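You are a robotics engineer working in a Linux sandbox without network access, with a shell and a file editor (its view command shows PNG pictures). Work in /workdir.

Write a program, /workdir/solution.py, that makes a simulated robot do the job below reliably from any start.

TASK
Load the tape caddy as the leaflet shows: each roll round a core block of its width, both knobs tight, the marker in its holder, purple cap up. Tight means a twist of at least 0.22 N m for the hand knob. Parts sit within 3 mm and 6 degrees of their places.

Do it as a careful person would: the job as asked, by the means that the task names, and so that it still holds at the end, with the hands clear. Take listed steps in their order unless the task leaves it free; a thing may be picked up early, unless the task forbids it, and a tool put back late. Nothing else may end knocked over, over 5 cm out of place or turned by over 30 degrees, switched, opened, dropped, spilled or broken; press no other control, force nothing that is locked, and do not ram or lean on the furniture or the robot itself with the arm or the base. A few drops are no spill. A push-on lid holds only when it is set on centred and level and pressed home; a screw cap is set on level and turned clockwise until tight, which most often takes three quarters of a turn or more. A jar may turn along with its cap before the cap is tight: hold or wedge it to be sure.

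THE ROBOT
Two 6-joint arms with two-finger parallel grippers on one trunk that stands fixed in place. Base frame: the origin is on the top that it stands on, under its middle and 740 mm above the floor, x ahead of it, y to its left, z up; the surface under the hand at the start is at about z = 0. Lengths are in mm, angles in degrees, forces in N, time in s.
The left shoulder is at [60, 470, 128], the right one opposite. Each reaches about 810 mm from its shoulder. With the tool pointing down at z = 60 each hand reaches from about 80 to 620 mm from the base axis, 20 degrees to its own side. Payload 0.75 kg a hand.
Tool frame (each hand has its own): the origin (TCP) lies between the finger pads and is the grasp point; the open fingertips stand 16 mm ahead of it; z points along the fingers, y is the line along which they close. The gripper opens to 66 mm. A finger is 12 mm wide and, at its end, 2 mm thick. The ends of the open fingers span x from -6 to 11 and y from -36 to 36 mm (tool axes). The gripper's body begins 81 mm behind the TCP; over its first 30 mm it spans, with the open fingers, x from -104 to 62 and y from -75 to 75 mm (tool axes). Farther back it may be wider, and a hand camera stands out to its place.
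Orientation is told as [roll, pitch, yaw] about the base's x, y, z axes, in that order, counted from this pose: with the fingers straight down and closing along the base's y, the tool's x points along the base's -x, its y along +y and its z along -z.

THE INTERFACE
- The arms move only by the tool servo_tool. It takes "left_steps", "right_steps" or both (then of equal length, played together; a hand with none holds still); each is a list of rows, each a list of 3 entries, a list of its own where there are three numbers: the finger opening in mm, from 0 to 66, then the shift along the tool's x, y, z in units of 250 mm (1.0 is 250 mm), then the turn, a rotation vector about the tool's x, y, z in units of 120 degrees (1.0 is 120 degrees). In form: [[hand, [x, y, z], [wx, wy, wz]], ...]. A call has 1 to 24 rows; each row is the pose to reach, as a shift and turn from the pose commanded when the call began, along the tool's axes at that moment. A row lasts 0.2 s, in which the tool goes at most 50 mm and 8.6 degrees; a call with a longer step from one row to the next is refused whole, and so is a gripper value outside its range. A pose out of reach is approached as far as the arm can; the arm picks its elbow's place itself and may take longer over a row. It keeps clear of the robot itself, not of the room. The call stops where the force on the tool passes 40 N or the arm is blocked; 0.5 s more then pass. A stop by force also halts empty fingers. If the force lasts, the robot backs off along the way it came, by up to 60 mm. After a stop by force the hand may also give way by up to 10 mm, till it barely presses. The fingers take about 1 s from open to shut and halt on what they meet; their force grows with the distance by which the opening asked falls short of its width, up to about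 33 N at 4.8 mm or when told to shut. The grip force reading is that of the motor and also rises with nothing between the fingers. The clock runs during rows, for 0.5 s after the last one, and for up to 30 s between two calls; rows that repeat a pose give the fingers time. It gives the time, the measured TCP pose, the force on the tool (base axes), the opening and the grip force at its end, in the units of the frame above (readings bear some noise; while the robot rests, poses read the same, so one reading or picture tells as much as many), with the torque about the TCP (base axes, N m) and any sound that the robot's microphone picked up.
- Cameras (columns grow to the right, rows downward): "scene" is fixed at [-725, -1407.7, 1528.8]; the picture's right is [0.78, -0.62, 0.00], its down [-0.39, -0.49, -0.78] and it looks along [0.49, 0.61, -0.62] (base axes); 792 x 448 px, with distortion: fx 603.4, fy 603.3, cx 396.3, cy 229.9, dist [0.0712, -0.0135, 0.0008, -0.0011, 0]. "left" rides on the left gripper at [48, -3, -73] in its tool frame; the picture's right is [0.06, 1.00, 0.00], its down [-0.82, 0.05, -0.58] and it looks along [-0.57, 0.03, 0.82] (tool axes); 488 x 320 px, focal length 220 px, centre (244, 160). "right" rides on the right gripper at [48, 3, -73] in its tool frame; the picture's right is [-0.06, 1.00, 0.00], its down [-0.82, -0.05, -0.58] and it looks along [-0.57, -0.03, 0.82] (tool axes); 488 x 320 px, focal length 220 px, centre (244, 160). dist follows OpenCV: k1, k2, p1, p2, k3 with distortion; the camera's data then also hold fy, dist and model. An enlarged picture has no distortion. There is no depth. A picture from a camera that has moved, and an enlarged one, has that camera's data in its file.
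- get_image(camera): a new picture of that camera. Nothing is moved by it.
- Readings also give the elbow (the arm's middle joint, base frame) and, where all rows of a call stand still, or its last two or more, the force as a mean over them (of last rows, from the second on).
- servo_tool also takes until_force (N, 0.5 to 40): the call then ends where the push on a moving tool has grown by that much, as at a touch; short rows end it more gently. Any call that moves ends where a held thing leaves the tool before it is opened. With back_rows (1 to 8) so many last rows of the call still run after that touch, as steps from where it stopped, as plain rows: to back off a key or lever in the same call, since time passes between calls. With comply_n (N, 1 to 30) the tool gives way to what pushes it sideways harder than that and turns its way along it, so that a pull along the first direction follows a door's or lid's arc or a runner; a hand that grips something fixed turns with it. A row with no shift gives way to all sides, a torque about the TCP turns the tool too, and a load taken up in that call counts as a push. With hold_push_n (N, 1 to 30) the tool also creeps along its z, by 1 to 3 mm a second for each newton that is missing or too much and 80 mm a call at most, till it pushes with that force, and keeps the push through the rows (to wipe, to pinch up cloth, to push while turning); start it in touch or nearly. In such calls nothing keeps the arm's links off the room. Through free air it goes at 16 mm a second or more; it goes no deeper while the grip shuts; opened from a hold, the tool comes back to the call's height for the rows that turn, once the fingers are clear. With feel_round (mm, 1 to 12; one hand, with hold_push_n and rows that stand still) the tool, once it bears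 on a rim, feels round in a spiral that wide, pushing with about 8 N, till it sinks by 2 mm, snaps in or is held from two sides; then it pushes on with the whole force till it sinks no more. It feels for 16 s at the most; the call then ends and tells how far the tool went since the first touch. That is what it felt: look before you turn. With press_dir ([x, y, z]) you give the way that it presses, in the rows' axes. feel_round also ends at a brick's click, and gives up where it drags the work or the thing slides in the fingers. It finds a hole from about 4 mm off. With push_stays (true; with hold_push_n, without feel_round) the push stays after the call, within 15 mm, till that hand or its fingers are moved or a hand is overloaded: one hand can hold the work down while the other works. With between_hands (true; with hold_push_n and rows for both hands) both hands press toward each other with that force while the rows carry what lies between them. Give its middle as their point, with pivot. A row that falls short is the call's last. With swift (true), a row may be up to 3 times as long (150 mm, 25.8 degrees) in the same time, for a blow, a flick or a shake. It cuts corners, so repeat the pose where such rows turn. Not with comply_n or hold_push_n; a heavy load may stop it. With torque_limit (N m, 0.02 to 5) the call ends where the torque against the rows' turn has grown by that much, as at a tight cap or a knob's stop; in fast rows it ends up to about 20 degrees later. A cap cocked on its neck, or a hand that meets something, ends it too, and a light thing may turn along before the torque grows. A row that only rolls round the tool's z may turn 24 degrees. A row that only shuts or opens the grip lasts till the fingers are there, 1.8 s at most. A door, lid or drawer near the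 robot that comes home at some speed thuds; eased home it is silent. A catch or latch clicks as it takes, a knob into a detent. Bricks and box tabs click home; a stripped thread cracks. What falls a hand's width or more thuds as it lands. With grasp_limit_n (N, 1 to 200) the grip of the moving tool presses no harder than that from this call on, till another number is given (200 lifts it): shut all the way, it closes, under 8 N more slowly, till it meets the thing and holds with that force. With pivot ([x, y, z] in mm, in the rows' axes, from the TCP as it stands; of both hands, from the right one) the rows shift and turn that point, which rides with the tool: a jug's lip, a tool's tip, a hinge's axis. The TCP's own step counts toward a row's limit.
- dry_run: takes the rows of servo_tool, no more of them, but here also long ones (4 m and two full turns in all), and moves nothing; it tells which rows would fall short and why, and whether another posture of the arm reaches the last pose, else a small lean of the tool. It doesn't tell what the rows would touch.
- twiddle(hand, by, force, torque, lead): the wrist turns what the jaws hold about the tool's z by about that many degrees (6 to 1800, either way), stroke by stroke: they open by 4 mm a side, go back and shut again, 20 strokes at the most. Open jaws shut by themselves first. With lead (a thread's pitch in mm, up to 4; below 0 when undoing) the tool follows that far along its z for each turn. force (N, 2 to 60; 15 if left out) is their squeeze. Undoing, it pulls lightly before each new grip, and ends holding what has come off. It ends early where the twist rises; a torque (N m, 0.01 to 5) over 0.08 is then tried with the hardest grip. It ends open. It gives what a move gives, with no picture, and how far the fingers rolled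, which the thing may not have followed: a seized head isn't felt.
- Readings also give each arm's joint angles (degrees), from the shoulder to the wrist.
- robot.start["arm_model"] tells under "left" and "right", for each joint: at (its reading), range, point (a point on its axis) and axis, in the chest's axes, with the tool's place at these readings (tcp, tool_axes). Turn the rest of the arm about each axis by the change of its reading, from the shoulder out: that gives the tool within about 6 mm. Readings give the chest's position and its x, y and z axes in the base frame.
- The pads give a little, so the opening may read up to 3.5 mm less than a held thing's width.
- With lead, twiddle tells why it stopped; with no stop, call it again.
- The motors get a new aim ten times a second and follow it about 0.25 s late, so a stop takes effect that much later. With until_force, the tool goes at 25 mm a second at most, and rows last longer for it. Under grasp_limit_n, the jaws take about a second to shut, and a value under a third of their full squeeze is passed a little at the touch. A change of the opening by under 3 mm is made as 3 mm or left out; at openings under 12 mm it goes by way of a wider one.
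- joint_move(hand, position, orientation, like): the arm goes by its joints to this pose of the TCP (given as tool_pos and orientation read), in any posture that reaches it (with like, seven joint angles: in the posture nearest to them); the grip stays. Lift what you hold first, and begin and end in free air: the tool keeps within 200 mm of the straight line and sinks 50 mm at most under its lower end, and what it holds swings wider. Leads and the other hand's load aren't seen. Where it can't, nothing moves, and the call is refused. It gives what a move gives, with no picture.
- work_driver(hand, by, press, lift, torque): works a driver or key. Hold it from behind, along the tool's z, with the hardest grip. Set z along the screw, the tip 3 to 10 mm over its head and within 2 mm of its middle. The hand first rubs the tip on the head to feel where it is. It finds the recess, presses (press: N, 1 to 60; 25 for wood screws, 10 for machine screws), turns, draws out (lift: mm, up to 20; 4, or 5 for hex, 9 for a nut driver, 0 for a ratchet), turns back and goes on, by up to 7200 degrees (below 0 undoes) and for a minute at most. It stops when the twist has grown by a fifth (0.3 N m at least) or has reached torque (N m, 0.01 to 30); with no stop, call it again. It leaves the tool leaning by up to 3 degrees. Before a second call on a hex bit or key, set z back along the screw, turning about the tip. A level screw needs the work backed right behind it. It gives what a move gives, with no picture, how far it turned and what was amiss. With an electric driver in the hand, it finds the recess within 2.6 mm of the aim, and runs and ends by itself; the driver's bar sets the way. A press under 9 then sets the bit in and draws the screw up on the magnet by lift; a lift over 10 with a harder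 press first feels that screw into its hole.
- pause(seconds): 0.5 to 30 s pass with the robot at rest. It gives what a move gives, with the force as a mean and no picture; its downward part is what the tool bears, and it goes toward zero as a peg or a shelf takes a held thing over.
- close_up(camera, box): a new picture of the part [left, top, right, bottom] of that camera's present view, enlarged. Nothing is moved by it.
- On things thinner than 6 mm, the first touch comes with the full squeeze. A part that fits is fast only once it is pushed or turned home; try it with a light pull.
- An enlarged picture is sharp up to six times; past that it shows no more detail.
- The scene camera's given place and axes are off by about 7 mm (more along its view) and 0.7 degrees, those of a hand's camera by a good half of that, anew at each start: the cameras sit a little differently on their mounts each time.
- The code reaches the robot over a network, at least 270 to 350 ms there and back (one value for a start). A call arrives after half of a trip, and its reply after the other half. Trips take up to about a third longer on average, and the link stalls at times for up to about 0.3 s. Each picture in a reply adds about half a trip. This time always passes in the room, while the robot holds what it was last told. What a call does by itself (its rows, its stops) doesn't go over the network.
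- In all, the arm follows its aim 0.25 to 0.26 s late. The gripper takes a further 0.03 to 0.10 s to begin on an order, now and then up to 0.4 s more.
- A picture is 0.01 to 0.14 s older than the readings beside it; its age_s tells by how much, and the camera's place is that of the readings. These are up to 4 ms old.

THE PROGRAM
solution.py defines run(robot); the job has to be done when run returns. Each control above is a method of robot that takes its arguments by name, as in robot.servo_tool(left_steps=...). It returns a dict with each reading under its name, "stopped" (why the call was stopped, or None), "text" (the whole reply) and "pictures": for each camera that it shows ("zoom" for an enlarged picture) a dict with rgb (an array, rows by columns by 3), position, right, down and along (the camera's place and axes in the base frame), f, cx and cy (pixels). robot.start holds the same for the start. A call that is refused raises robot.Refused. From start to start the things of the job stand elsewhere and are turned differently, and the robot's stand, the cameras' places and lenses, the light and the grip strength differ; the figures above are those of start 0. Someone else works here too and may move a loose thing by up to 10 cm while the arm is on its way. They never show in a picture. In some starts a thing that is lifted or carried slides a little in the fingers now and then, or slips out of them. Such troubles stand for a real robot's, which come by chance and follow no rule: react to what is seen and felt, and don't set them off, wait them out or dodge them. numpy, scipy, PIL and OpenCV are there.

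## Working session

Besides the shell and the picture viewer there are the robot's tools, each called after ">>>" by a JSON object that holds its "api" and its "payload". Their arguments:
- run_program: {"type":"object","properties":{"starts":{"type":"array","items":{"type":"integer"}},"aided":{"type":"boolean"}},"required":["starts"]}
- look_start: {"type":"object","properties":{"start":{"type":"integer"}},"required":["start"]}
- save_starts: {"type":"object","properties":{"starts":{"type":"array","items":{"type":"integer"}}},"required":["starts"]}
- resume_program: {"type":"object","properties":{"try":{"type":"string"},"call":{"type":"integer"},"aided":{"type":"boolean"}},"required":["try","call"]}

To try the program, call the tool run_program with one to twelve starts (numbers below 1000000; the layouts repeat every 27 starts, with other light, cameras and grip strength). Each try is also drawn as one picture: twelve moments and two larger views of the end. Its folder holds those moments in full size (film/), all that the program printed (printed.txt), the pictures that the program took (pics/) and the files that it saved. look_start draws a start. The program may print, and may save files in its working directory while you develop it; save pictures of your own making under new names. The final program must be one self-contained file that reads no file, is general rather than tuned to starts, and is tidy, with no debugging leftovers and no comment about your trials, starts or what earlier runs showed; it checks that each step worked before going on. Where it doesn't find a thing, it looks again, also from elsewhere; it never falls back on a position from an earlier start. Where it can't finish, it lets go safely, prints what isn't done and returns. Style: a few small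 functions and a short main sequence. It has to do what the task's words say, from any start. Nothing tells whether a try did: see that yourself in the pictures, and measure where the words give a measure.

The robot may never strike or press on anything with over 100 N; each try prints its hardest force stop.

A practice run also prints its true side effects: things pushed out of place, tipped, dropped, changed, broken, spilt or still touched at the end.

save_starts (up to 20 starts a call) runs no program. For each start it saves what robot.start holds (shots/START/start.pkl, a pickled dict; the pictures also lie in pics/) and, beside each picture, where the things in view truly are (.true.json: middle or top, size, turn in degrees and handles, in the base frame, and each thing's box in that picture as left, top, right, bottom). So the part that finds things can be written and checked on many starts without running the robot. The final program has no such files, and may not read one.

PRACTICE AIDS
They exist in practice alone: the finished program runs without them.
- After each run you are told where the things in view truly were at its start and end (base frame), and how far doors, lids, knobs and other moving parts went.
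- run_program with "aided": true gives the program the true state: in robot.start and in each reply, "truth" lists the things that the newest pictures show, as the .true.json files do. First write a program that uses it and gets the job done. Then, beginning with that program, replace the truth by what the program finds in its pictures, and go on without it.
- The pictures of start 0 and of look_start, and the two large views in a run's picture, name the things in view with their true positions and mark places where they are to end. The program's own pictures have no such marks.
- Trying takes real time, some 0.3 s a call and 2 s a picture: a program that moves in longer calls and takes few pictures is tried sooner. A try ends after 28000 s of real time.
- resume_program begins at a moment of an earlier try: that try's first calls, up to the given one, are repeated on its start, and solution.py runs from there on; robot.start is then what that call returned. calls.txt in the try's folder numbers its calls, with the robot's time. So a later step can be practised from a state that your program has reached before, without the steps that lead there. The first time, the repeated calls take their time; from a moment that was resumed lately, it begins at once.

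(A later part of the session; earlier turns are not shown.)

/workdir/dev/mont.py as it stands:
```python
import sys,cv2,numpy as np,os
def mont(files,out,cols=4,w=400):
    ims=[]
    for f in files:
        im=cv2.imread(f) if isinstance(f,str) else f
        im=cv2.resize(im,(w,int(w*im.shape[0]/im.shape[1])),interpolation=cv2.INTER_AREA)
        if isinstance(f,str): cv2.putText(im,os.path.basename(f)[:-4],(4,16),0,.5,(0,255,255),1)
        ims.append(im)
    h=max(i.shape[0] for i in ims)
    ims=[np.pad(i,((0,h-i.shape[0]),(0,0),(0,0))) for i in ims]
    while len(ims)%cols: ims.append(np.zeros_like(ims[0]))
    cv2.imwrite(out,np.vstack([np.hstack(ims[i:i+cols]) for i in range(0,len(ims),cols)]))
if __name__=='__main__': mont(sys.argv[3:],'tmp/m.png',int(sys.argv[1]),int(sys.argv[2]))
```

>>> {"api": "run_program", "payload": {"starts": [276,277,278,279,280,281,282]}}

```text
start 276: the program ran to its end; ended at 1397 s after 739 calls; force stops 0; side effects: none; picture: runs/053_start276/film.png
truly, at the start (base frame, mm): caddy base middle [392.0, 4.0, 72.0], turned -93.0 degrees; thick core block middle [362.0, -478.0, 25.0], turned -169.0 degrees; blue court tape middle [233.0, 244.0, 31.0], turned -92.0 degrees; thin core block middle [446.0, -235.0, 19.0], turned -90.0 degrees; green court tape middle [295.0, 362.0, 19.0], turned -92.0 degrees; thick core block middle [265.0, -239.0, 31.0], turned -5.0 degrees; red court tape middle [428.0, 357.0, 31.0], turned -92.0 degrees; thick core block middle [514.0, -235.0, 31.0], turned -90.0 degrees; orange court tape middle [463.0, 235.0, 31.0], turned -92.0 degrees; thin core block middle [378.0, -235.0, 19.0], turned -90.0 degrees; yellow court tape middle [348.0, 240.0, 19.0], turned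 -92.0 degrees; carrying yoke middle [348.0, -318.0, 13.0], turned 0.0 degrees; chalk marker middle [508.0, -380.0, 65.0], turned -90.0 degrees; hand knob middle [147.0, -281.0, 11.0], turned -178.0 degrees; hand knob middle [285.0, -378.0, 17.0], turned 140.0 degrees; parts tray middle [378.0, -300.0, 13.0], turned -90.0 degrees
truly, at the end (base frame, mm): caddy base middle [381.0, 1.0, 72.0], turned -94.0 degrees; thick core block middle [405.0, 74.0, 93.0], turned -95.0 degrees; blue court tape middle [406.0, 73.0, 43.0], turned -171.0 degrees; green court tape middle [395.0, -75.0, 31.0], turned -137.0 degrees; red court tape middle [405.0, 73.0, 93.0], turned -160.0 degrees; thick core block middle [394.0, -76.0, 68.0], turned -94.0 degrees; orange court tape middle [395.0, -76.0, 68.0], turned -139.0 degrees; thin core block middle [394.0, -75.0, 106.0], turned -94.0 degrees; yellow court tape middle [396.0, -75.0, 106.0], turned -131.0 degrees; carrying yoke middle [400.0, 0.0, 128.0], turned 86.0 degrees; chalk marker middle [323.0, 6.0, 77.0], turned -42.0 degrees; hand knob middle [405.0, 74.0, 145.0], turned 42.0 degrees; hand knob middle [394.0, -75.0, 145.0], turned -38.0 degrees; parts tray middle [350.0, 300.0, 8.0], turned -92.0 degrees; parts tray middle [378.0, -300.0, 13.0], turned -90.0 degrees
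The caddy is loaded.

start 277: the program ran to its end; ended at 1347 s after 735 calls; force stops 0; side effects: none; picture: runs/053_start277/film.png
truly, at the start (base frame, mm): caddy base middle [388.0, -14.0, 72.0], turned -90.0 degrees; thick core block middle [137.0, -310.0, 25.0], turned 6.0 degrees; blue court tape middle [247.0, 242.0, 31.0], turned -92.0 degrees; thin core block middle [446.0, -235.0, 19.0], turned -90.0 degrees; green court tape middle [308.0, 360.0, 19.0], turned -92.0 degrees; thick core block middle [310.0, -235.0, 31.0], turned -90.0 degrees; red court tape middle [441.0, 355.0, 31.0], turned -92.0 degrees; thick core block middle [514.0, -235.0, 31.0], turned -90.0 degrees; orange court tape middle [476.0, 234.0, 31.0], turned -92.0 degrees; thin core block middle [378.0, -235.0, 19.0], turned -90.0 degrees; yellow court tape middle [362.0, 238.0, 19.0], turned -92.0 degrees; carrying yoke middle [333.0, -353.0, 13.0], turned 168.0 degrees; chalk marker middle [508.0, -380.0, 65.0], turned -90.0 degrees; hand knob middle [330.0, -458.0, 11.0], turned -83.0 degrees; hand knob middle [267.0, -464.0, 11.0], turned 165.0 degrees; parts tray middle [378.0, -300.0, 13.0], turned -90.0 degrees
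truly, at the end (base frame, mm): caddy base middle [385.0, -12.0, 72.0], turned -89.0 degrees; thick core block middle [401.0, 63.0, 43.0], turned 92.0 degrees; blue court tape middle [401.0, 62.0, 43.0], turned -162.0 degrees; green court tape middle [405.0, -85.0, 31.0], turned -133.0 degrees; thick core block middle [402.0, 63.0, 93.0], turned -89.0 degrees; red court tape middle [402.0, 62.0, 93.0], turned -151.0 degrees; thick core block middle [406.0, -86.0, 68.0], turned -89.0 degrees; orange court tape middle [406.0, -86.0, 68.0], turned -131.0 degrees; thin core block middle [405.0, -86.0, 106.0], turned -88.0 degrees; yellow court tape middle [406.0, -85.0, 106.0], turned -115.0 degrees; carrying yoke middle [404.0, -11.0, 128.0], turned -89.0 degrees; chalk marker middle [327.0, -13.0, 77.0], turned -45.0 degrees; hand knob middle [405.0, -86.0, 145.0], turned 50.0 degrees; hand knob middle [401.0, 64.0, 145.0], turned 89.0 degrees; parts tray middle [364.0, 298.0, 8.0], turned -92.0 degrees; parts tray middle [378.0, -300.0, 13.0], turned -90.0 degrees
Trying again: the blue tape did not go down
The caddy is loaded.

start 278: the program ran to its end; ended at 1287 s after 704 calls; force stops 0; side effects: none; picture: runs/053_start278/film.png
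truly, at the start (base frame, mm): caddy base middle [397.0, -16.0, 72.0], turned -89.0 degrees; thick core block middle [242.0, -235.0, 31.0], turned -90.0 degrees; blue court tape middle [237.0, 240.0, 31.0], turned -90.0 degrees; thin core block middle [446.0, -235.0, 19.0], turned -90.0 degrees; green court tape middle [295.0, 360.0, 19.0], turned -90.0 degrees; thick core block middle [310.0, -235.0, 31.0], turned -90.0 degrees; red court tape middle [428.0, 359.0, 31.0], turned -90.0 degrees; thick core block middle [514.0, -235.0, 31.0], turned -90.0 degrees; orange court tape middle [467.0, 239.0, 31.0], turned -90.0 degrees; thin core block middle [378.0, -235.0, 19.0], turned -90.0 degrees; yellow court tape middle [352.0, 239.0, 19.0], turned -90.0 degrees; carrying yoke middle [316.0, -333.0, 13.0], turned -1.0 degrees; chalk marker middle [508.0, -380.0, 65.0], turned -90.0 degrees; hand knob middle [277.0, -400.0, 17.0], turned -113.0 degrees; hand knob middle [395.0, -400.0, 17.0], turned 29.0 degrees; parts tray middle [353.0, 299.0, 8.0], turned -90.0 degrees
truly, at the end (base frame, mm): caddy base middle [394.0, -17.0, 72.0], turned -89.0 degrees; thick core block middle [411.0, 58.0, 43.0], turned -90.0 degrees; blue court tape middle [412.0, 58.0, 43.0], turned -162.0 degrees; green court tape middle [413.0, -91.0, 31.0], turned -132.0 degrees; thick core block middle [412.0, 58.0, 93.0], turned -90.0 degrees; red court tape middle [413.0, 58.0, 93.0], turned -162.0 degrees; orange court tape middle [414.0, -91.0, 68.0], turned -121.0 degrees; thin core block middle [413.0, -91.0, 106.0], turned -88.0 degrees; yellow court tape middle [415.0, -91.0, 106.0], turned -118.0 degrees; carrying yoke middle [412.0, -16.0, 128.0], turned 91.0 degrees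; hand knob middle [411.0, 59.0, 145.0], turned 84.0 degrees; hand knob middle [413.0, -91.0, 145.0], turned 139.0 degrees; parts tray middle [353.0, 299.0, 8.0], turned -90.0 degrees; parts tray middle [378.0, -300.0, 13.0], turned -90.0 degrees
The caddy is loaded.

start 279: the program ran to its end; ended at 1463 s after 790 calls; force stops 0; side effects: none; picture: runs/053_start279/film.png
truly, at the start (base frame, mm): caddy base middle [396.0, -12.0, 72.0], turned -85.0 degrees; thick core block middle [239.0, -250.0, 31.0], turned 127.0 degrees; blue court tape middle [245.0, 240.0, 31.0], turned -89.0 degrees; thin core block middle [446.0, -235.0, 19.0], turned -90.0 degrees; green court tape middle [301.0, 361.0, 19.0], turned -89.0 degrees; thick core block middle [310.0, -235.0, 31.0], turned -90.0 degrees; red court tape middle [434.0, 362.0, 31.0], turned -89.0 degrees; thick core block middle [514.0, -235.0, 31.0], turned -90.0 degrees; orange court tape middle [475.0, 243.0, 31.0], turned -89.0 degrees; thin core block middle [378.0, -235.0, 19.0], turned -90.0 degrees; yellow court tape middle [360.0, 241.0, 19.0], turned -89.0 degrees; carrying yoke middle [348.0, -318.0, 13.0], turned 0.0 degrees; chalk marker middle [508.0, -380.0, 65.0], turned -90.0 degrees; hand knob middle [258.0, -380.0, 17.0], turned -90.0 degrees; hand knob middle [293.0, -456.0, 11.0], turned 22.0 degrees; parts tray middle [360.0, 301.0, 8.0], turned -89.0 degrees
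truly, at the end (base frame, mm): caddy base middle [388.0, -15.0, 72.0], turned -87.0 degrees; thick core block middle [401.0, 60.0, 43.0], turned 93.0 degrees; blue court tape middle [401.0, 60.0, 43.0], turned -162.0 degrees; green court tape middle [411.0, -88.0, 31.0], turned -128.0 degrees; thick core block middle [401.0, 61.0, 93.0], turned -87.0 degrees; red court tape middle [401.0, 60.0, 93.0], turned -148.0 degrees; orange court tape middle [411.0, -88.0, 68.0], turned -129.0 degrees; thin core block middle [410.0, -88.0, 106.0], turned -85.0 degrees; yellow court tape middle [410.0, -88.0, 106.0], turned -114.0 degrees; carrying yoke middle [405.0, -13.0, 128.0], turned 94.0 degrees; chalk marker middle [330.0, -18.0, 77.0], turned -46.0 degrees; hand knob middle [401.0, 61.0, 145.0], turned 175.0 degrees; hand knob middle [410.0, -89.0, 145.0], turned -177.0 degrees; parts tray middle [360.0, 302.0, 8.0], turned -89.0 degrees; parts tray middle [378.0, -300.0, 13.0], turned -90.0 degrees
Trying again: the right arm was stopped: stopped in row 7 (right hand): the held thing left the tool; the commanded pose is now the measured one
The caddy is loaded.

start 280: the program ran to its end; ended at 1297 s after 688 calls; force stops 0; side effects: none; picture: runs/053_start280/film.png
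truly, at the start (base frame, mm): caddy base middle [394.0, -12.0, 72.0], turned -88.0 degrees; thick core block middle [142.0, -271.0, 25.0], turned -116.0 degrees; blue court tape middle [264.0, 241.0, 31.0], turned -91.0 degrees; thin core block middle [446.0, -235.0, 19.0], turned -90.0 degrees; green court tape middle [324.0, 360.0, 19.0], turned -91.0 degrees; thick core block middle [305.0, -212.0, 31.0], turned -177.0 degrees; red court tape middle [457.0, 357.0, 31.0], turned -91.0 degrees; thick core block middle [514.0, -235.0, 31.0], turned -90.0 degrees; orange court tape middle [494.0, 236.0, 31.0], turned -91.0 degrees; thin core block middle [378.0, -235.0, 19.0], turned -90.0 degrees; yellow court tape middle [379.0, 238.0, 19.0], turned -91.0 degrees; carrying yoke middle [351.0, -375.0, 13.0], turned 172.0 degrees; chalk marker middle [508.0, -380.0, 65.0], turned -90.0 degrees; hand knob middle [214.0, -472.0, 11.0], turned 50.0 degrees; hand knob middle [300.0, -462.0, 11.0], turned 168.0 degrees; parts tray middle [378.0, -300.0, 13.0], turned -90.0 degrees
truly, at the end (base frame, mm): caddy base middle [390.0, -13.0, 72.0], turned -89.0 degrees; thick core block middle [407.0, 62.0, 43.0], turned -90.0 degrees; blue court tape middle [407.0, 61.0, 43.0], turned -159.0 degrees; green court tape middle [410.0, -86.0, 31.0], turned -132.0 degrees; thick core block middle [407.0, 62.0, 93.0], turned -90.0 degrees; red court tape middle [407.0, 61.0, 93.0], turned -164.0 degrees; orange court tape middle [409.0, -87.0, 68.0], turned -136.0 degrees; thin core block middle [409.0, -87.0, 106.0], turned -88.0 degrees; yellow court tape middle [410.0, -87.0, 106.0], turned -113.0 degrees; carrying yoke middle [408.0, -12.0, 128.0], turned -89.0 degrees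; chalk marker middle [332.0, -14.0, 77.0], turned -45.0 degrees; hand knob middle [407.0, 63.0, 145.0], turned -4.0 degrees; hand knob middle [410.0, -87.0, 145.0], turned -43.0 degrees; parts tray middle [381.0, 298.0, 8.0], turned -91.0 degrees; parts tray middle [378.0, -300.0, 13.0], turned -90.0 degrees
The caddy is loaded.

start 281: the program ran to its end; ended at 1639 s after 827 calls; force stops 0; side effects: none; picture: runs/053_start281/film.png
truly, at the start (base frame, mm): caddy base middle [384.0, -1.0, 72.0], turned -87.0 degrees; thick core block middle [160.0, -294.0, 25.0], turned -111.0 degrees; blue court tape middle [248.0, 240.0, 31.0], turned -88.0 degrees; thin core block middle [446.0, -235.0, 19.0], turned -90.0 degrees; green court tape middle [302.0, 362.0, 19.0], turned -88.0 degrees; thick core block middle [310.0, -235.0, 31.0], turned -90.0 degrees; red court tape middle [434.0, 366.0, 31.0], turned -88.0 degrees; thick core block middle [514.0, -235.0, 31.0], turned -90.0 degrees; orange court tape middle [478.0, 247.0, 31.0], turned -88.0 degrees; thin core block middle [378.0, -235.0, 19.0], turned -90.0 degrees; yellow court tape middle [363.0, 244.0, 19.0], turned -88.0 degrees; carrying yoke middle [348.0, -318.0, 13.0], turned 0.0 degrees; chalk marker middle [508.0, -380.0, 65.0], turned -90.0 degrees; hand knob middle [288.0, -472.0, 11.0], turned -38.0 degrees; hand knob middle [271.0, -400.0, 17.0], turned 176.0 degrees; parts tray middle [378.0, -300.0, 13.0], turned -90.0 degrees
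truly, at the end (base frame, mm): caddy base middle [378.0, -4.0, 72.0], turned -89.0 degrees; blue court tape middle [397.0, 71.0, 43.0], turned -162.0 degrees; green court tape middle [399.0, -78.0, 31.0], turned -130.0 degrees; thick core block middle [395.0, 71.0, 93.0], turned -90.0 degrees; red court tape middle [396.0, 70.0, 93.0], turned -150.0 degrees; thick core block middle [398.0, -78.0, 68.0], turned -90.0 degrees; orange court tape middle [399.0, -78.0, 68.0], turned -128.0 degrees; thin core block middle [397.0, -78.0, 106.0], turned -88.0 degrees; yellow court tape middle [399.0, -78.0, 106.0], turned -115.0 degrees; carrying yoke middle [397.0, -3.0, 128.0], turned 91.0 degrees; chalk marker middle [320.0, -5.0, 77.0], turned -44.0 degrees; hand knob middle [397.0, -79.0, 145.0], turned -175.0 degrees; hand knob middle [395.0, 71.0, 145.0], turned 178.0 degrees; parts tray middle [361.0, 304.0, 8.0], turned -88.0 degrees; parts tray middle [378.0, -300.0, 13.0], turned -90.0 degrees
Trying again: the left arm was stopped: stopped in row 7 (left hand): the held thing left the tool; the commanded pose is now the measured one
Trying again: the right arm was stopped: stopped in row 5 (right hand): the held thing left the tool; the commanded pose is now the measured one
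Trying again: the yoke did not go down
The caddy is loaded.

start 282: the program ran to its end; ended at 1324 s after 723 calls; force stops 0; side effects: none; picture: runs/053_start282/film.png
truly, at the start (base frame, mm): caddy base middle [387.0, -15.0, 72.0], turned -90.0 degrees; thick core block middle [148.0, -239.0, 25.0], turned 111.0 degrees; blue court tape middle [267.0, 238.0, 31.0], turned -85.0 degrees; thin core block middle [446.0, -235.0, 19.0], turned -90.0 degrees; green court tape middle [314.0, 362.0, 19.0], turned -85.0 degrees; thick core block middle [281.0, -244.0, 31.0], turned -122.0 degrees; red court tape middle [447.0, 373.0, 31.0], turned -85.0 degrees; thick core block middle [514.0, -235.0, 31.0], turned -90.0 degrees; orange court tape middle [496.0, 256.0, 31.0], turned -85.0 degrees; thin core block middle [378.0, -235.0, 19.0], turned -90.0 degrees; yellow court tape middle [381.0, 247.0, 19.0], turned -85.0 degrees; carrying yoke middle [348.0, -318.0, 13.0], turned 0.0 degrees; chalk marker middle [508.0, -380.0, 65.0], turned -90.0 degrees; hand knob middle [305.0, -461.0, 11.0], turned 141.0 degrees; parts tray middle [378.0, -300.0, 13.0], turned -90.0 degrees; parts tray middle [377.0, 307.0, 8.0], turned -85.0 degrees
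truly, at the end (base frame, mm): caddy base middle [382.0, -14.0, 72.0], turned -90.0 degrees; thick core block middle [400.0, 60.0, 43.0], turned 94.0 degrees; blue court tape middle [399.0, 60.0, 43.0], turned -141.0 degrees; green court tape middle [400.0, -88.0, 31.0], turned -133.0 degrees; thick core block middle [400.0, 60.0, 93.0], turned -91.0 degrees; red court tape middle [400.0, 60.0, 93.0], turned -160.0 degrees; orange court tape middle [399.0, -88.0, 68.0], turned -129.0 degrees; thin core block middle [400.0, -89.0, 106.0], turned -90.0 degrees; yellow court tape middle [401.0, -89.0, 106.0], turned -113.0 degrees; carrying yoke middle [400.0, -14.0, 128.0], turned 90.0 degrees; chalk marker middle [324.0, -14.0, 77.0], turned -44.0 degrees; hand knob middle [400.0, 61.0, 145.0], turned -92.0 degrees; hand knob middle [400.0, -89.0, 145.0], turned -40.0 degrees; parts tray middle [377.0, 307.0, 8.0], turned -85.0 degrees; parts tray middle [378.0, -300.0, 13.0], turned -90.0 degrees
Trying again: the blue tape did not go down
The caddy is loaded.
```

```bash
cd /workdir && fs=""; for s in 278 279 281 282; do fs="$fs $(ls runs/053_start$s/pics/*right.png | tail -1)"; done; echo $fs; python3 dev/mont.py 2 640 $fs; grep -n "left the tool" runs/053_start279/calls.txt runs/053_start281/calls.txt runs/052_start284/calls.txt | cut -c1-220
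```

```text
runs/053_start278/pics/759_right.png runs/053_start279/pics/847_right.png runs/053_start281/pics/888_right.png runs/053_start282/pics/778_right.png
```

View /workdir/tmp/m.png

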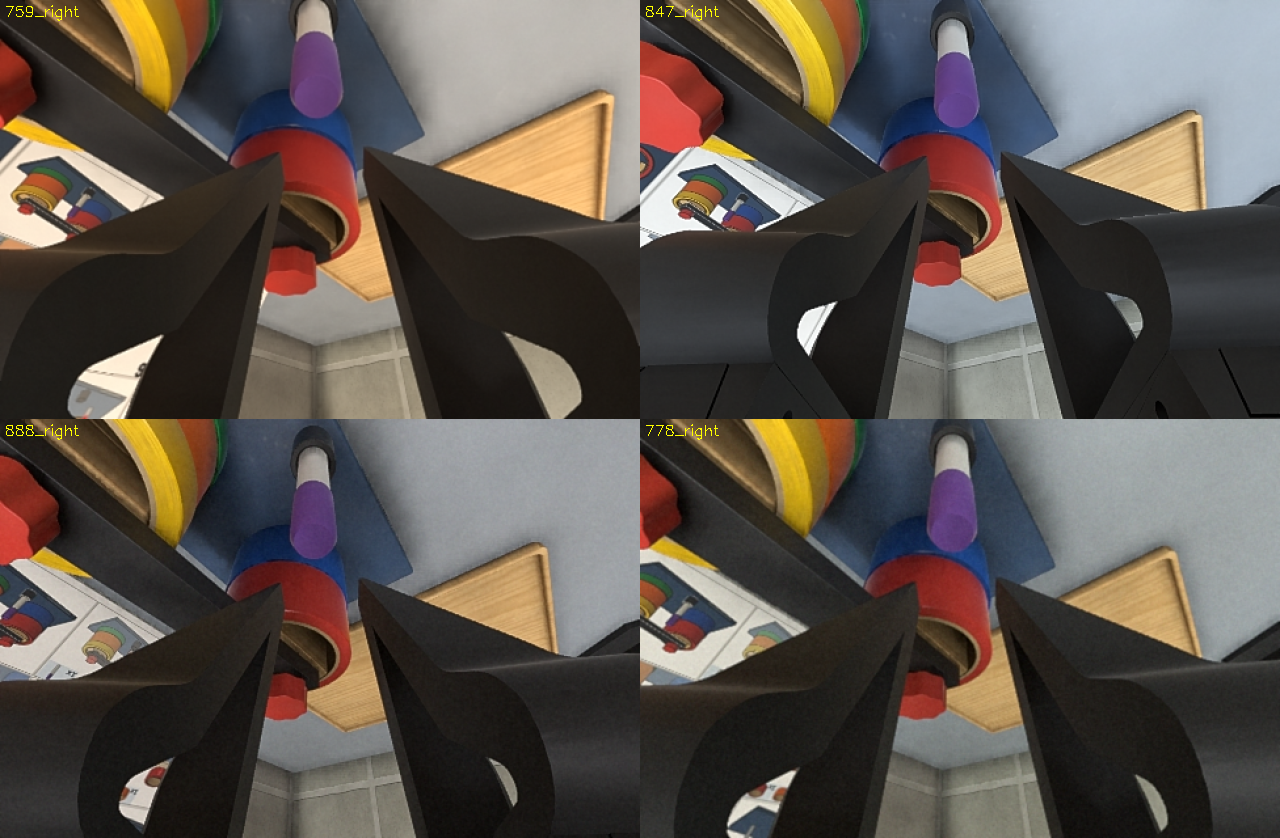

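>>> {"api": "run_program", "payload": {"starts": [283,285,286,287,288,289]}}

```text
start 283: the program ran to its end; ended at 1409 s after 756 calls; force stops 0; side effects: none; picture: runs/054_start283/film.png
truly, at the start (base frame, mm): caddy base middle [391.0, 0.0, 72.0], turned -91.0 degrees; thick core block middle [242.0, -235.0, 31.0], turned -90.0 degrees; blue court tape middle [256.0, 242.0, 31.0], turned -87.0 degrees; thin core block middle [446.0, -235.0, 19.0], turned -90.0 degrees; green court tape middle [307.0, 365.0, 19.0], turned -87.0 degrees; thick core block middle [310.0, -235.0, 31.0], turned -90.0 degrees; red court tape middle [440.0, 372.0, 31.0], turned -87.0 degrees; thick core block middle [514.0, -235.0, 31.0], turned -90.0 degrees; orange court tape middle [486.0, 254.0, 31.0], turned -87.0 degrees; thin core block middle [378.0, -235.0, 19.0], turned -90.0 degrees; yellow court tape middle [371.0, 248.0, 19.0], turned -87.0 degrees; carrying yoke middle [348.0, -318.0, 13.0], turned 0.0 degrees; chalk marker middle [508.0, -380.0, 65.0], turned -90.0 degrees; hand knob middle [283.0, -473.0, 11.0], turned -153.0 degrees; parts tray middle [378.0, -300.0, 13.0], turned -90.0 degrees; parts tray middle [368.0, 308.0, 8.0], turned -87.0 degrees
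truly, at the end (base frame, mm): caddy base middle [390.0, 0.0, 72.0], turned -91.0 degrees; thick core block middle [410.0, 74.0, 43.0], turned -92.0 degrees; blue court tape middle [411.0, 73.0, 43.0], turned -156.0 degrees; green court tape middle [405.0, -74.0, 31.0], turned -131.0 degrees; thick core block middle [410.0, 74.0, 93.0], turned -92.0 degrees; red court tape middle [411.0, 74.0, 93.0], turned -159.0 degrees; orange court tape middle [407.0, -74.0, 68.0], turned -133.0 degrees; thin core block middle [406.0, -75.0, 106.0], turned -90.0 degrees; yellow court tape middle [406.0, -74.0, 106.0], turned -115.0 degrees; carrying yoke middle [407.0, -1.0, 128.0], turned 88.0 degrees; chalk marker middle [332.0, 1.0, 77.0], turned -45.0 degrees; hand knob middle [410.0, 74.0, 145.0], turned 43.0 degrees; hand knob middle [406.0, -76.0, 145.0], turned 51.0 degrees; parts tray middle [368.0, 308.0, 8.0], turned -87.0 degrees; parts tray middle [378.0, -300.0, 13.0], turned -90.0 degrees
The caddy is loaded.

start 285: the program ran to its end; ended at 1429 s after 737 calls; force stops 0; side effects: none; picture: runs/054_start285/film.png
truly, at the start (base frame, mm): caddy base middle [393.0, 3.0, 72.0], turned -96.0 degrees; thick core block middle [138.0, -266.0, 25.0], turned -74.0 degrees; blue court tape middle [263.0, 240.0, 31.0], turned -90.0 degrees; thin core block middle [446.0, -235.0, 19.0], turned -90.0 degrees; green court tape middle [320.0, 360.0, 19.0], turned -90.0 degrees; thick core block middle [310.0, -235.0, 31.0], turned -90.0 degrees; red court tape middle [453.0, 360.0, 31.0], turned -90.0 degrees; thick core block middle [514.0, -235.0, 31.0], turned -90.0 degrees; orange court tape middle [493.0, 240.0, 31.0], turned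 -90.0 degrees; thin core block middle [377.0, -219.0, 19.0], turned -45.0 degrees; yellow court tape middle [378.0, 240.0, 19.0], turned -90.0 degrees; carrying yoke middle [348.0, -318.0, 13.0], turned 0.0 degrees; chalk marker middle [508.0, -380.0, 65.0], turned -90.0 degrees; hand knob middle [330.0, -463.0, 11.0], turned 139.0 degrees; hand knob middle [290.0, -391.0, 17.0], turned 5.0 degrees; parts tray middle [378.0, -300.0, 13.0], turned -90.0 degrees
truly, at the end (base frame, mm): caddy base middle [389.0, 4.0, 72.0], turned -96.0 degrees; blue court tape middle [415.0, 76.0, 43.0], turned -169.0 degrees; green court tape middle [400.0, -72.0, 31.0], turned -137.0 degrees; thick core block middle [414.0, 76.0, 93.0], turned -98.0 degrees; red court tape middle [414.0, 75.0, 93.0], turned -156.0 degrees; orange court tape middle [400.0, -72.0, 68.0], turned -137.0 degrees; thin core block middle [400.0, -72.0, 106.0], turned 84.0 degrees; yellow court tape middle [400.0, -72.0, 106.0], turned -118.0 degrees; carrying yoke middle [407.0, 3.0, 128.0], turned 84.0 degrees; chalk marker middle [331.0, 9.0, 77.0], turned -43.0 degrees; hand knob middle [400.0, -73.0, 145.0], turned -36.0 degrees; hand knob middle [414.0, 77.0, 145.0], turned -137.0 degrees; parts tray middle [378.0, 300.0, 8.0], turned -90.0 degrees; parts tray middle [378.0, -300.0, 13.0], turned -90.0 degrees
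The caddy is loaded.

start 286: the program ran to its end; ended at 1354 s after 729 calls; force stops 0; side effects: none; picture: runs/054_start286/film.png
truly, at the start (base frame, mm): caddy base middle [390.0, -8.0, 72.0], turned -90.0 degrees; thick core block middle [242.0, -235.0, 31.0], turned -90.0 degrees; blue court tape middle [260.0, 242.0, 31.0], turned -91.0 degrees; thin core block middle [446.0, -235.0, 19.0], turned -90.0 degrees; green court tape middle [320.0, 360.0, 19.0], turned -91.0 degrees; thick core block middle [310.0, -235.0, 31.0], turned -90.0 degrees; red court tape middle [453.0, 357.0, 31.0], turned -91.0 degrees; thick core block middle [514.0, -235.0, 31.0], turned -90.0 degrees; orange court tape middle [489.0, 236.0, 31.0], turned -91.0 degrees; thin core block middle [378.0, -235.0, 19.0], turned -90.0 degrees; yellow court tape middle [374.0, 239.0, 19.0], turned -91.0 degrees; carrying yoke middle [348.0, -318.0, 13.0], turned 0.0 degrees; chalk marker middle [508.0, -380.0, 65.0], turned -90.0 degrees; hand knob middle [328.0, -471.0, 11.0], turned -22.0 degrees; hand knob middle [134.0, -220.0, 11.0], turned 42.0 degrees; parts tray middle [378.0, -300.0, 13.0], turned -90.0 degrees
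truly, at the end (base frame, mm): caddy base middle [387.0, -7.0, 72.0], turned -89.0 degrees; blue court tape middle [404.0, 68.0, 43.0], turned -151.0 degrees; green court tape middle [407.0, -82.0, 31.0], turned -131.0 degrees; thick core block middle [404.0, 67.0, 93.0], turned -89.0 degrees; red court tape middle [404.0, 67.0, 93.0], turned -161.0 degrees; orange court tape middle [407.0, -81.0, 68.0], turned -134.0 degrees; thin core block middle [407.0, -81.0, 106.0], turned -89.0 degrees; yellow court tape middle [407.0, -81.0, 106.0], turned -122.0 degrees; carrying yoke middle [405.0, -7.0, 128.0], turned 91.0 degrees; chalk marker middle [329.0, -8.0, 77.0], turned -44.0 degrees; hand knob middle [407.0, -82.0, 145.0], turned -172.0 degrees; hand knob middle [404.0, 68.0, 145.0], turned -93.0 degrees; parts tray middle [378.0, -300.0, 13.0], turned -90.0 degrees; parts tray middle [376.0, 299.0, 8.0], turned -91.0 degrees
The caddy is loaded.

start 287: the program ran to its end; ended at 1487 s after 764 calls; force stops 0; side effects: none; picture: runs/054_start287/film.png
truly, at the start (base frame, mm): caddy base middle [393.0, 13.0, 72.0], turned -92.0 degrees; thick core block middle [215.0, -472.0, 25.0], turned 174.0 degrees; blue court tape middle [243.0, 238.0, 31.0], turned -90.0 degrees; thin core block middle [446.0, -235.0, 19.0], turned -90.0 degrees; green court tape middle [300.0, 357.0, 19.0], turned -90.0 degrees; thick core block middle [278.0, -244.0, 31.0], turned 60.0 degrees; red court tape middle [433.0, 357.0, 31.0], turned -90.0 degrees; thick core block middle [514.0, -235.0, 31.0], turned -90.0 degrees; orange court tape middle [473.0, 237.0, 31.0], turned -90.0 degrees; thin core block middle [378.0, -235.0, 19.0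], turned -90.0 degrees; yellow court tape middle [358.0, 237.0, 19.0], turned -90.0 degrees; carrying yoke middle [348.0, -318.0, 13.0], turned 0.0 degrees; chalk marker middle [508.0, -380.0, 65.0], turned -90.0 degrees; hand knob middle [153.0, -225.0, 11.0], turned 92.0 degrees; parts tray middle [378.0, -300.0, 13.0], turned -90.0 degrees; parts tray middle [358.0, 297.0, 8.0], turned -90.0 degrees
truly, at the end (base frame, mm): caddy base middle [388.0, 11.0, 72.0], turned -94.0 degrees; blue court tape middle [410.0, 84.0, 43.0], turned -168.0 degrees; green court tape middle [399.0, -64.0, 31.0], turned -136.0 degrees; thick core block middle [411.0, 84.0, 93.0], turned 86.0 degrees; red court tape middle [412.0, 84.0, 93.0], turned -167.0 degrees; orange court tape middle [401.0, -64.0, 68.0], turned -133.0 degrees; thin core block middle [400.0, -64.0, 106.0], turned -94.0 degrees; yellow court tape middle [401.0, -64.0, 106.0], turned -119.0 degrees; carrying yoke middle [405.0, 11.0, 128.0], turned 86.0 degrees; chalk marker middle [330.0, 15.0, 77.0], turned -44.0 degrees; hand knob middle [411.0, 85.0, 145.0], turned -137.0 degrees; hand knob middle [400.0, -65.0, 145.0], turned -129.0 degrees; parts tray middle [358.0, 297.0, 8.0], turned -90.0 degrees; parts tray middle [378.0, -300.0, 13.0], turned -90.0 degrees
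Trying again: the blue tape did not go down
The caddy is loaded.

start 288: the program ran to its end; ended at 1471 s after 767 calls; force stops 0; side effects: none; picture: runs/054_start288/film.png
truly, at the start (base frame, mm): caddy base middle [396.0, 20.0, 72.0], turned -90.0 degrees; thick core block middle [138.0, -252.0, 25.0], turned 26.0 degrees; blue court tape middle [263.0, 240.0, 31.0], turned -90.0 degrees; thin core block middle [446.0, -235.0, 19.0], turned -90.0 degrees; green court tape middle [320.0, 360.0, 19.0], turned -90.0 degrees; thick core block middle [310.0, -235.0, 31.0], turned -90.0 degrees; red court tape middle [453.0, 360.0, 31.0], turned -90.0 degrees; thick core block middle [514.0, -235.0, 31.0], turned -90.0 degrees; orange court tape middle [493.0, 240.0, 31.0], turned -90.0 degrees; thin core block middle [378.0, -235.0, 19.0], turned -90.0 degrees; yellow court tape middle [378.0, 240.0, 19.0], turned -90.0 degrees; carrying yoke middle [348.0, -318.0, 13.0], turned 0.0 degrees; chalk marker middle [508.0, -380.0, 65.0], turned -90.0 degrees; hand knob middle [139.0, -320.0, 11.0], turned -105.0 degrees; hand knob middle [342.0, -460.0, 11.0], turned -105.0 degrees; parts tray middle [378.0, 300.0, 8.0], turned -90.0 degrees
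truly, at the end (base frame, mm): caddy base middle [394.0, 19.0, 72.0], turned -91.0 degrees; blue court tape middle [412.0, 92.0, 43.0], turned -151.0 degrees; green court tape middle [411.0, -55.0, 31.0], turned -135.0 degrees; thick core block middle [413.0, 93.0, 93.0], turned -90.0 degrees; red court tape middle [413.0, 92.0, 93.0], turned -154.0 degrees; thick core block middle [410.0, -56.0, 68.0], turned -93.0 degrees; orange court tape middle [410.0, -56.0, 68.0], turned -136.0 degrees; thin core block middle [411.0, -56.0, 106.0], turned -91.0 degrees; yellow court tape middle [409.0, -56.0, 106.0], turned -125.0 degrees; carrying yoke middle [411.0, 19.0, 128.0], turned 89.0 degrees; chalk marker middle [336.0, 20.0, 77.0], turned -44.0 degrees; hand knob middle [413.0, 93.0, 145.0], turned 134.0 degrees; hand knob middle [411.0, -57.0, 145.0], turned 50.0 degrees; parts tray middle [378.0, -300.0, 13.0], turned -90.0 degrees; parts tray middle [378.0, 300.0, 8.0], turned -90.0 degrees
Trying again: the blue tape did not go down
Trying again: the right arm was stopped: stopped in row 5 (right hand): the held thing left the tool; the commanded pose is now the measured one
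The caddy is loaded.

start 289: the program ran to its end; ended at 1411 s after 735 calls; force stops 0; side effects: none; picture: runs/054_start289/film.png
truly, at the start (base frame, mm): caddy base middle [378.0, 0.0, 72.0], turned -90.0 degrees; thick core block middle [242.0, -235.0, 31.0], turned -90.0 degrees; blue court tape middle [263.0, 240.0, 31.0], turned -90.0 degrees; thin core block middle [446.0, -235.0, 19.0], turned -90.0 degrees; green court tape middle [320.0, 360.0, 19.0], turned -90.0 degrees; thick core block middle [310.0, -235.0, 31.0], turned -90.0 degrees; red court tape middle [453.0, 360.0, 31.0], turned -90.0 degrees; thick core block middle [514.0, -235.0, 31.0], turned -90.0 degrees; orange court tape middle [493.0, 240.0, 31.0], turned -90.0 degrees; thin core block middle [378.0, -235.0, 19.0], turned -90.0 degrees; yellow court tape middle [378.0, 240.0, 19.0], turned -90.0 degrees; carrying yoke middle [380.0, -354.0, 13.0], turned 31.0 degrees; chalk marker middle [508.0, -380.0, 65.0], turned -90.0 degrees; hand knob middle [161.0, -256.0, 11.0], turned -5.0 degrees; hand knob middle [328.0, -459.0, 11.0], turned -47.0 degrees; parts tray middle [378.0, -300.0, 13.0], turned -90.0 degrees
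truly, at the end (base frame, mm): caddy base middle [377.0, -1.0, 72.0], turned -91.0 degrees; thick core block middle [396.0, 73.0, 43.0], turned -91.0 degrees; blue court tape middle [396.0, 72.0, 43.0], turned -162.0 degrees; green court tape middle [394.0, -75.0, 31.0], turned -131.0 degrees; thick core block middle [396.0, 74.0, 93.0], turned -91.0 degrees; red court tape middle [397.0, 74.0, 93.0], turned -163.0 degrees; thick core block middle [395.0, -76.0, 68.0], turned -91.0 degrees; orange court tape middle [395.0, -75.0, 68.0], turned -134.0 degrees; thin core block middle [395.0, -76.0, 106.0], turned -88.0 degrees; yellow court tape middle [395.0, -77.0, 106.0], turned -114.0 degrees; carrying yoke middle [396.0, -1.0, 128.0], turned 89.0 degrees; chalk marker middle [319.0, -1.0, 77.0], turned -43.0 degrees; hand knob middle [396.0, 74.0, 145.0], turned -94.0 degrees; hand knob middle [394.0, -76.0, 145.0], turned 96.0 degrees; parts tray middle [378.0, -300.0, 13.0], turned -90.0 degrees; parts tray middle [378.0, 300.0, 8.0], turned -90.0 degrees
The caddy is loaded.
```

```bash
cd /workdir && md5sum solution.py bak/final_v11.py runs/05[1-4]_start*/solution.py | cut -c1-32 | sort | uniq -c; grep -n "torque" runs/054_start289/calls.txt | tail -6 | cut -c1-260; echo; for d in runs/05[1-4]_start*; do echo "$d: $(grep -c 'left the tool' $d/printed.txt) slip-outs, $(grep -c 'slid in' $d/printed.txt) slides, $(grep -c 'did not go down' $d/printed.txt) no-go, $(grep -c 'Trying again' $d/printed.txt) retries, $(tail -1 $d/printed.txt)"; done; fs=""; for s in 283 285 286 287 288 289; do fs="$fs $(ls runs/054_start$s/pics/*right.png | tail -1)"; done; python3 dev/mont.py 3 420 $fs
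```

```text
     29 2f5f93f69392ad5e6b8c53b407f40999

runs/051_start20: 0 slip-outs, 0 slides, 0 no-go, 0 retries, The caddy is loaded.
runs/051_start21: 0 slip-outs, 0 slides, 0 no-go, 0 retries, The caddy is loaded.
runs/051_start22: 0 slip-outs, 0 slides, 1 no-go, 1 retries, The caddy is loaded.
runs/051_start23: 0 slip-outs, 0 slides, 2 no-go, 2 retries, The caddy is loaded.
runs/051_start24: 0 slip-outs, 0 slides, 0 no-go, 0 retries, The caddy is loaded.
runs/051_start25: 0 slip-outs, 0 slides, 0 no-go, 0 retries, The caddy is loaded.
runs/051_start26: 0 slip-outs, 0 slides, 0 no-go, 0 retries, The caddy is loaded.
runs/052_start270: 0 slip-outs, 0 slides, 1 no-go, 1 retries, The caddy is loaded.
runs/052_start271: 0 slip-outs, 0 slides, 1 no-go, 1 retries, The caddy is loaded.
runs/052_start272: 0 slip-outs, 0 slides, 0 no-go, 0 retries, The caddy is loaded.
runs/052_start273: 0 slip-outs, 0 slides, 0 no-go, 0 retries, The caddy is loaded.
runs/052_start274: 0 slip-outs, 1 slides, 0 no-go, 1 retries, The caddy is loaded.
runs/052_start275: 0 slip-outs, 0 slides, 0 no-go, 0 retries, The caddy is loaded.
runs/052_start284: 1 slip-outs, 0 slides, 0 no-go, 1 retries, The caddy is loaded.
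runs/053_start276: 0 slip-outs, 0 slides, 0 no-go, 0 retries, The caddy is loaded.
runs/053_start277: 0 slip-outs, 0 slides, 1 no-go, 1 retries, The caddy is loaded.
runs/053_start278: 0 slip-outs, 0 slides, 0 no-go, 0 retries, The caddy is loaded.
runs/053_start279: 1 slip-outs, 0 slides, 0 no-go, 1 retries, The caddy is loaded.
runs/053_start280: 0 slip-outs, 0 slides, 0 no-go, 0 retries, The caddy is loaded.
runs/053_start281: 2 slip-outs, 0 slides, 1 no-go, 3 retries, The caddy is loaded.
runs/053_start282: 0 slip-outs, 0 slides, 1 no-go, 1 retries, The caddy is loaded.
runs/054_start283: 0 slip-outs, 0 slides, 0 no-go, 0 retries, The caddy is loaded.
runs/054_start285: 0 slip-outs, 0 slides, 0 no-go, 0 retries, The caddy is loaded.
runs/054_start286: 0 slip-outs, 0 slides, 0 no-go, 0 retries, The caddy is loaded.
runs/054_start287: 0 slip-outs, 0 slides, 1 no-go, 1 retries, The caddy is loaded.
runs/054_start288: 1 slip-outs, 0 slides, 1 no-go, 2 retries, The caddy is loaded.
runs/054_start289: 0 slip-outs, 0 slides, 0 no-go, 0 retries, The caddy is loaded.
```

View /workdir/tmp/m.png

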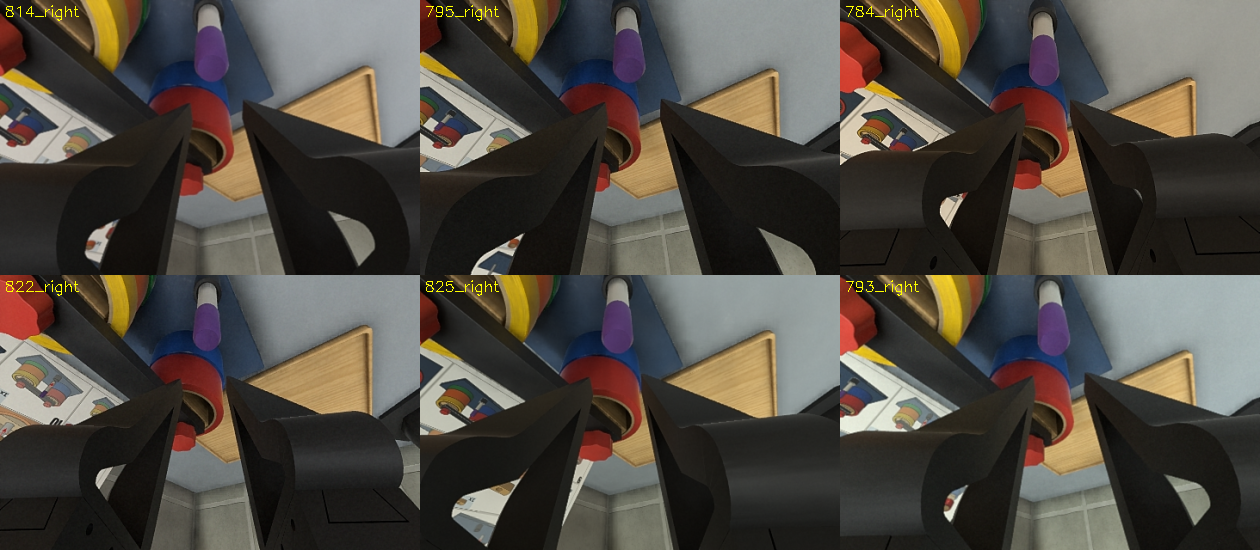

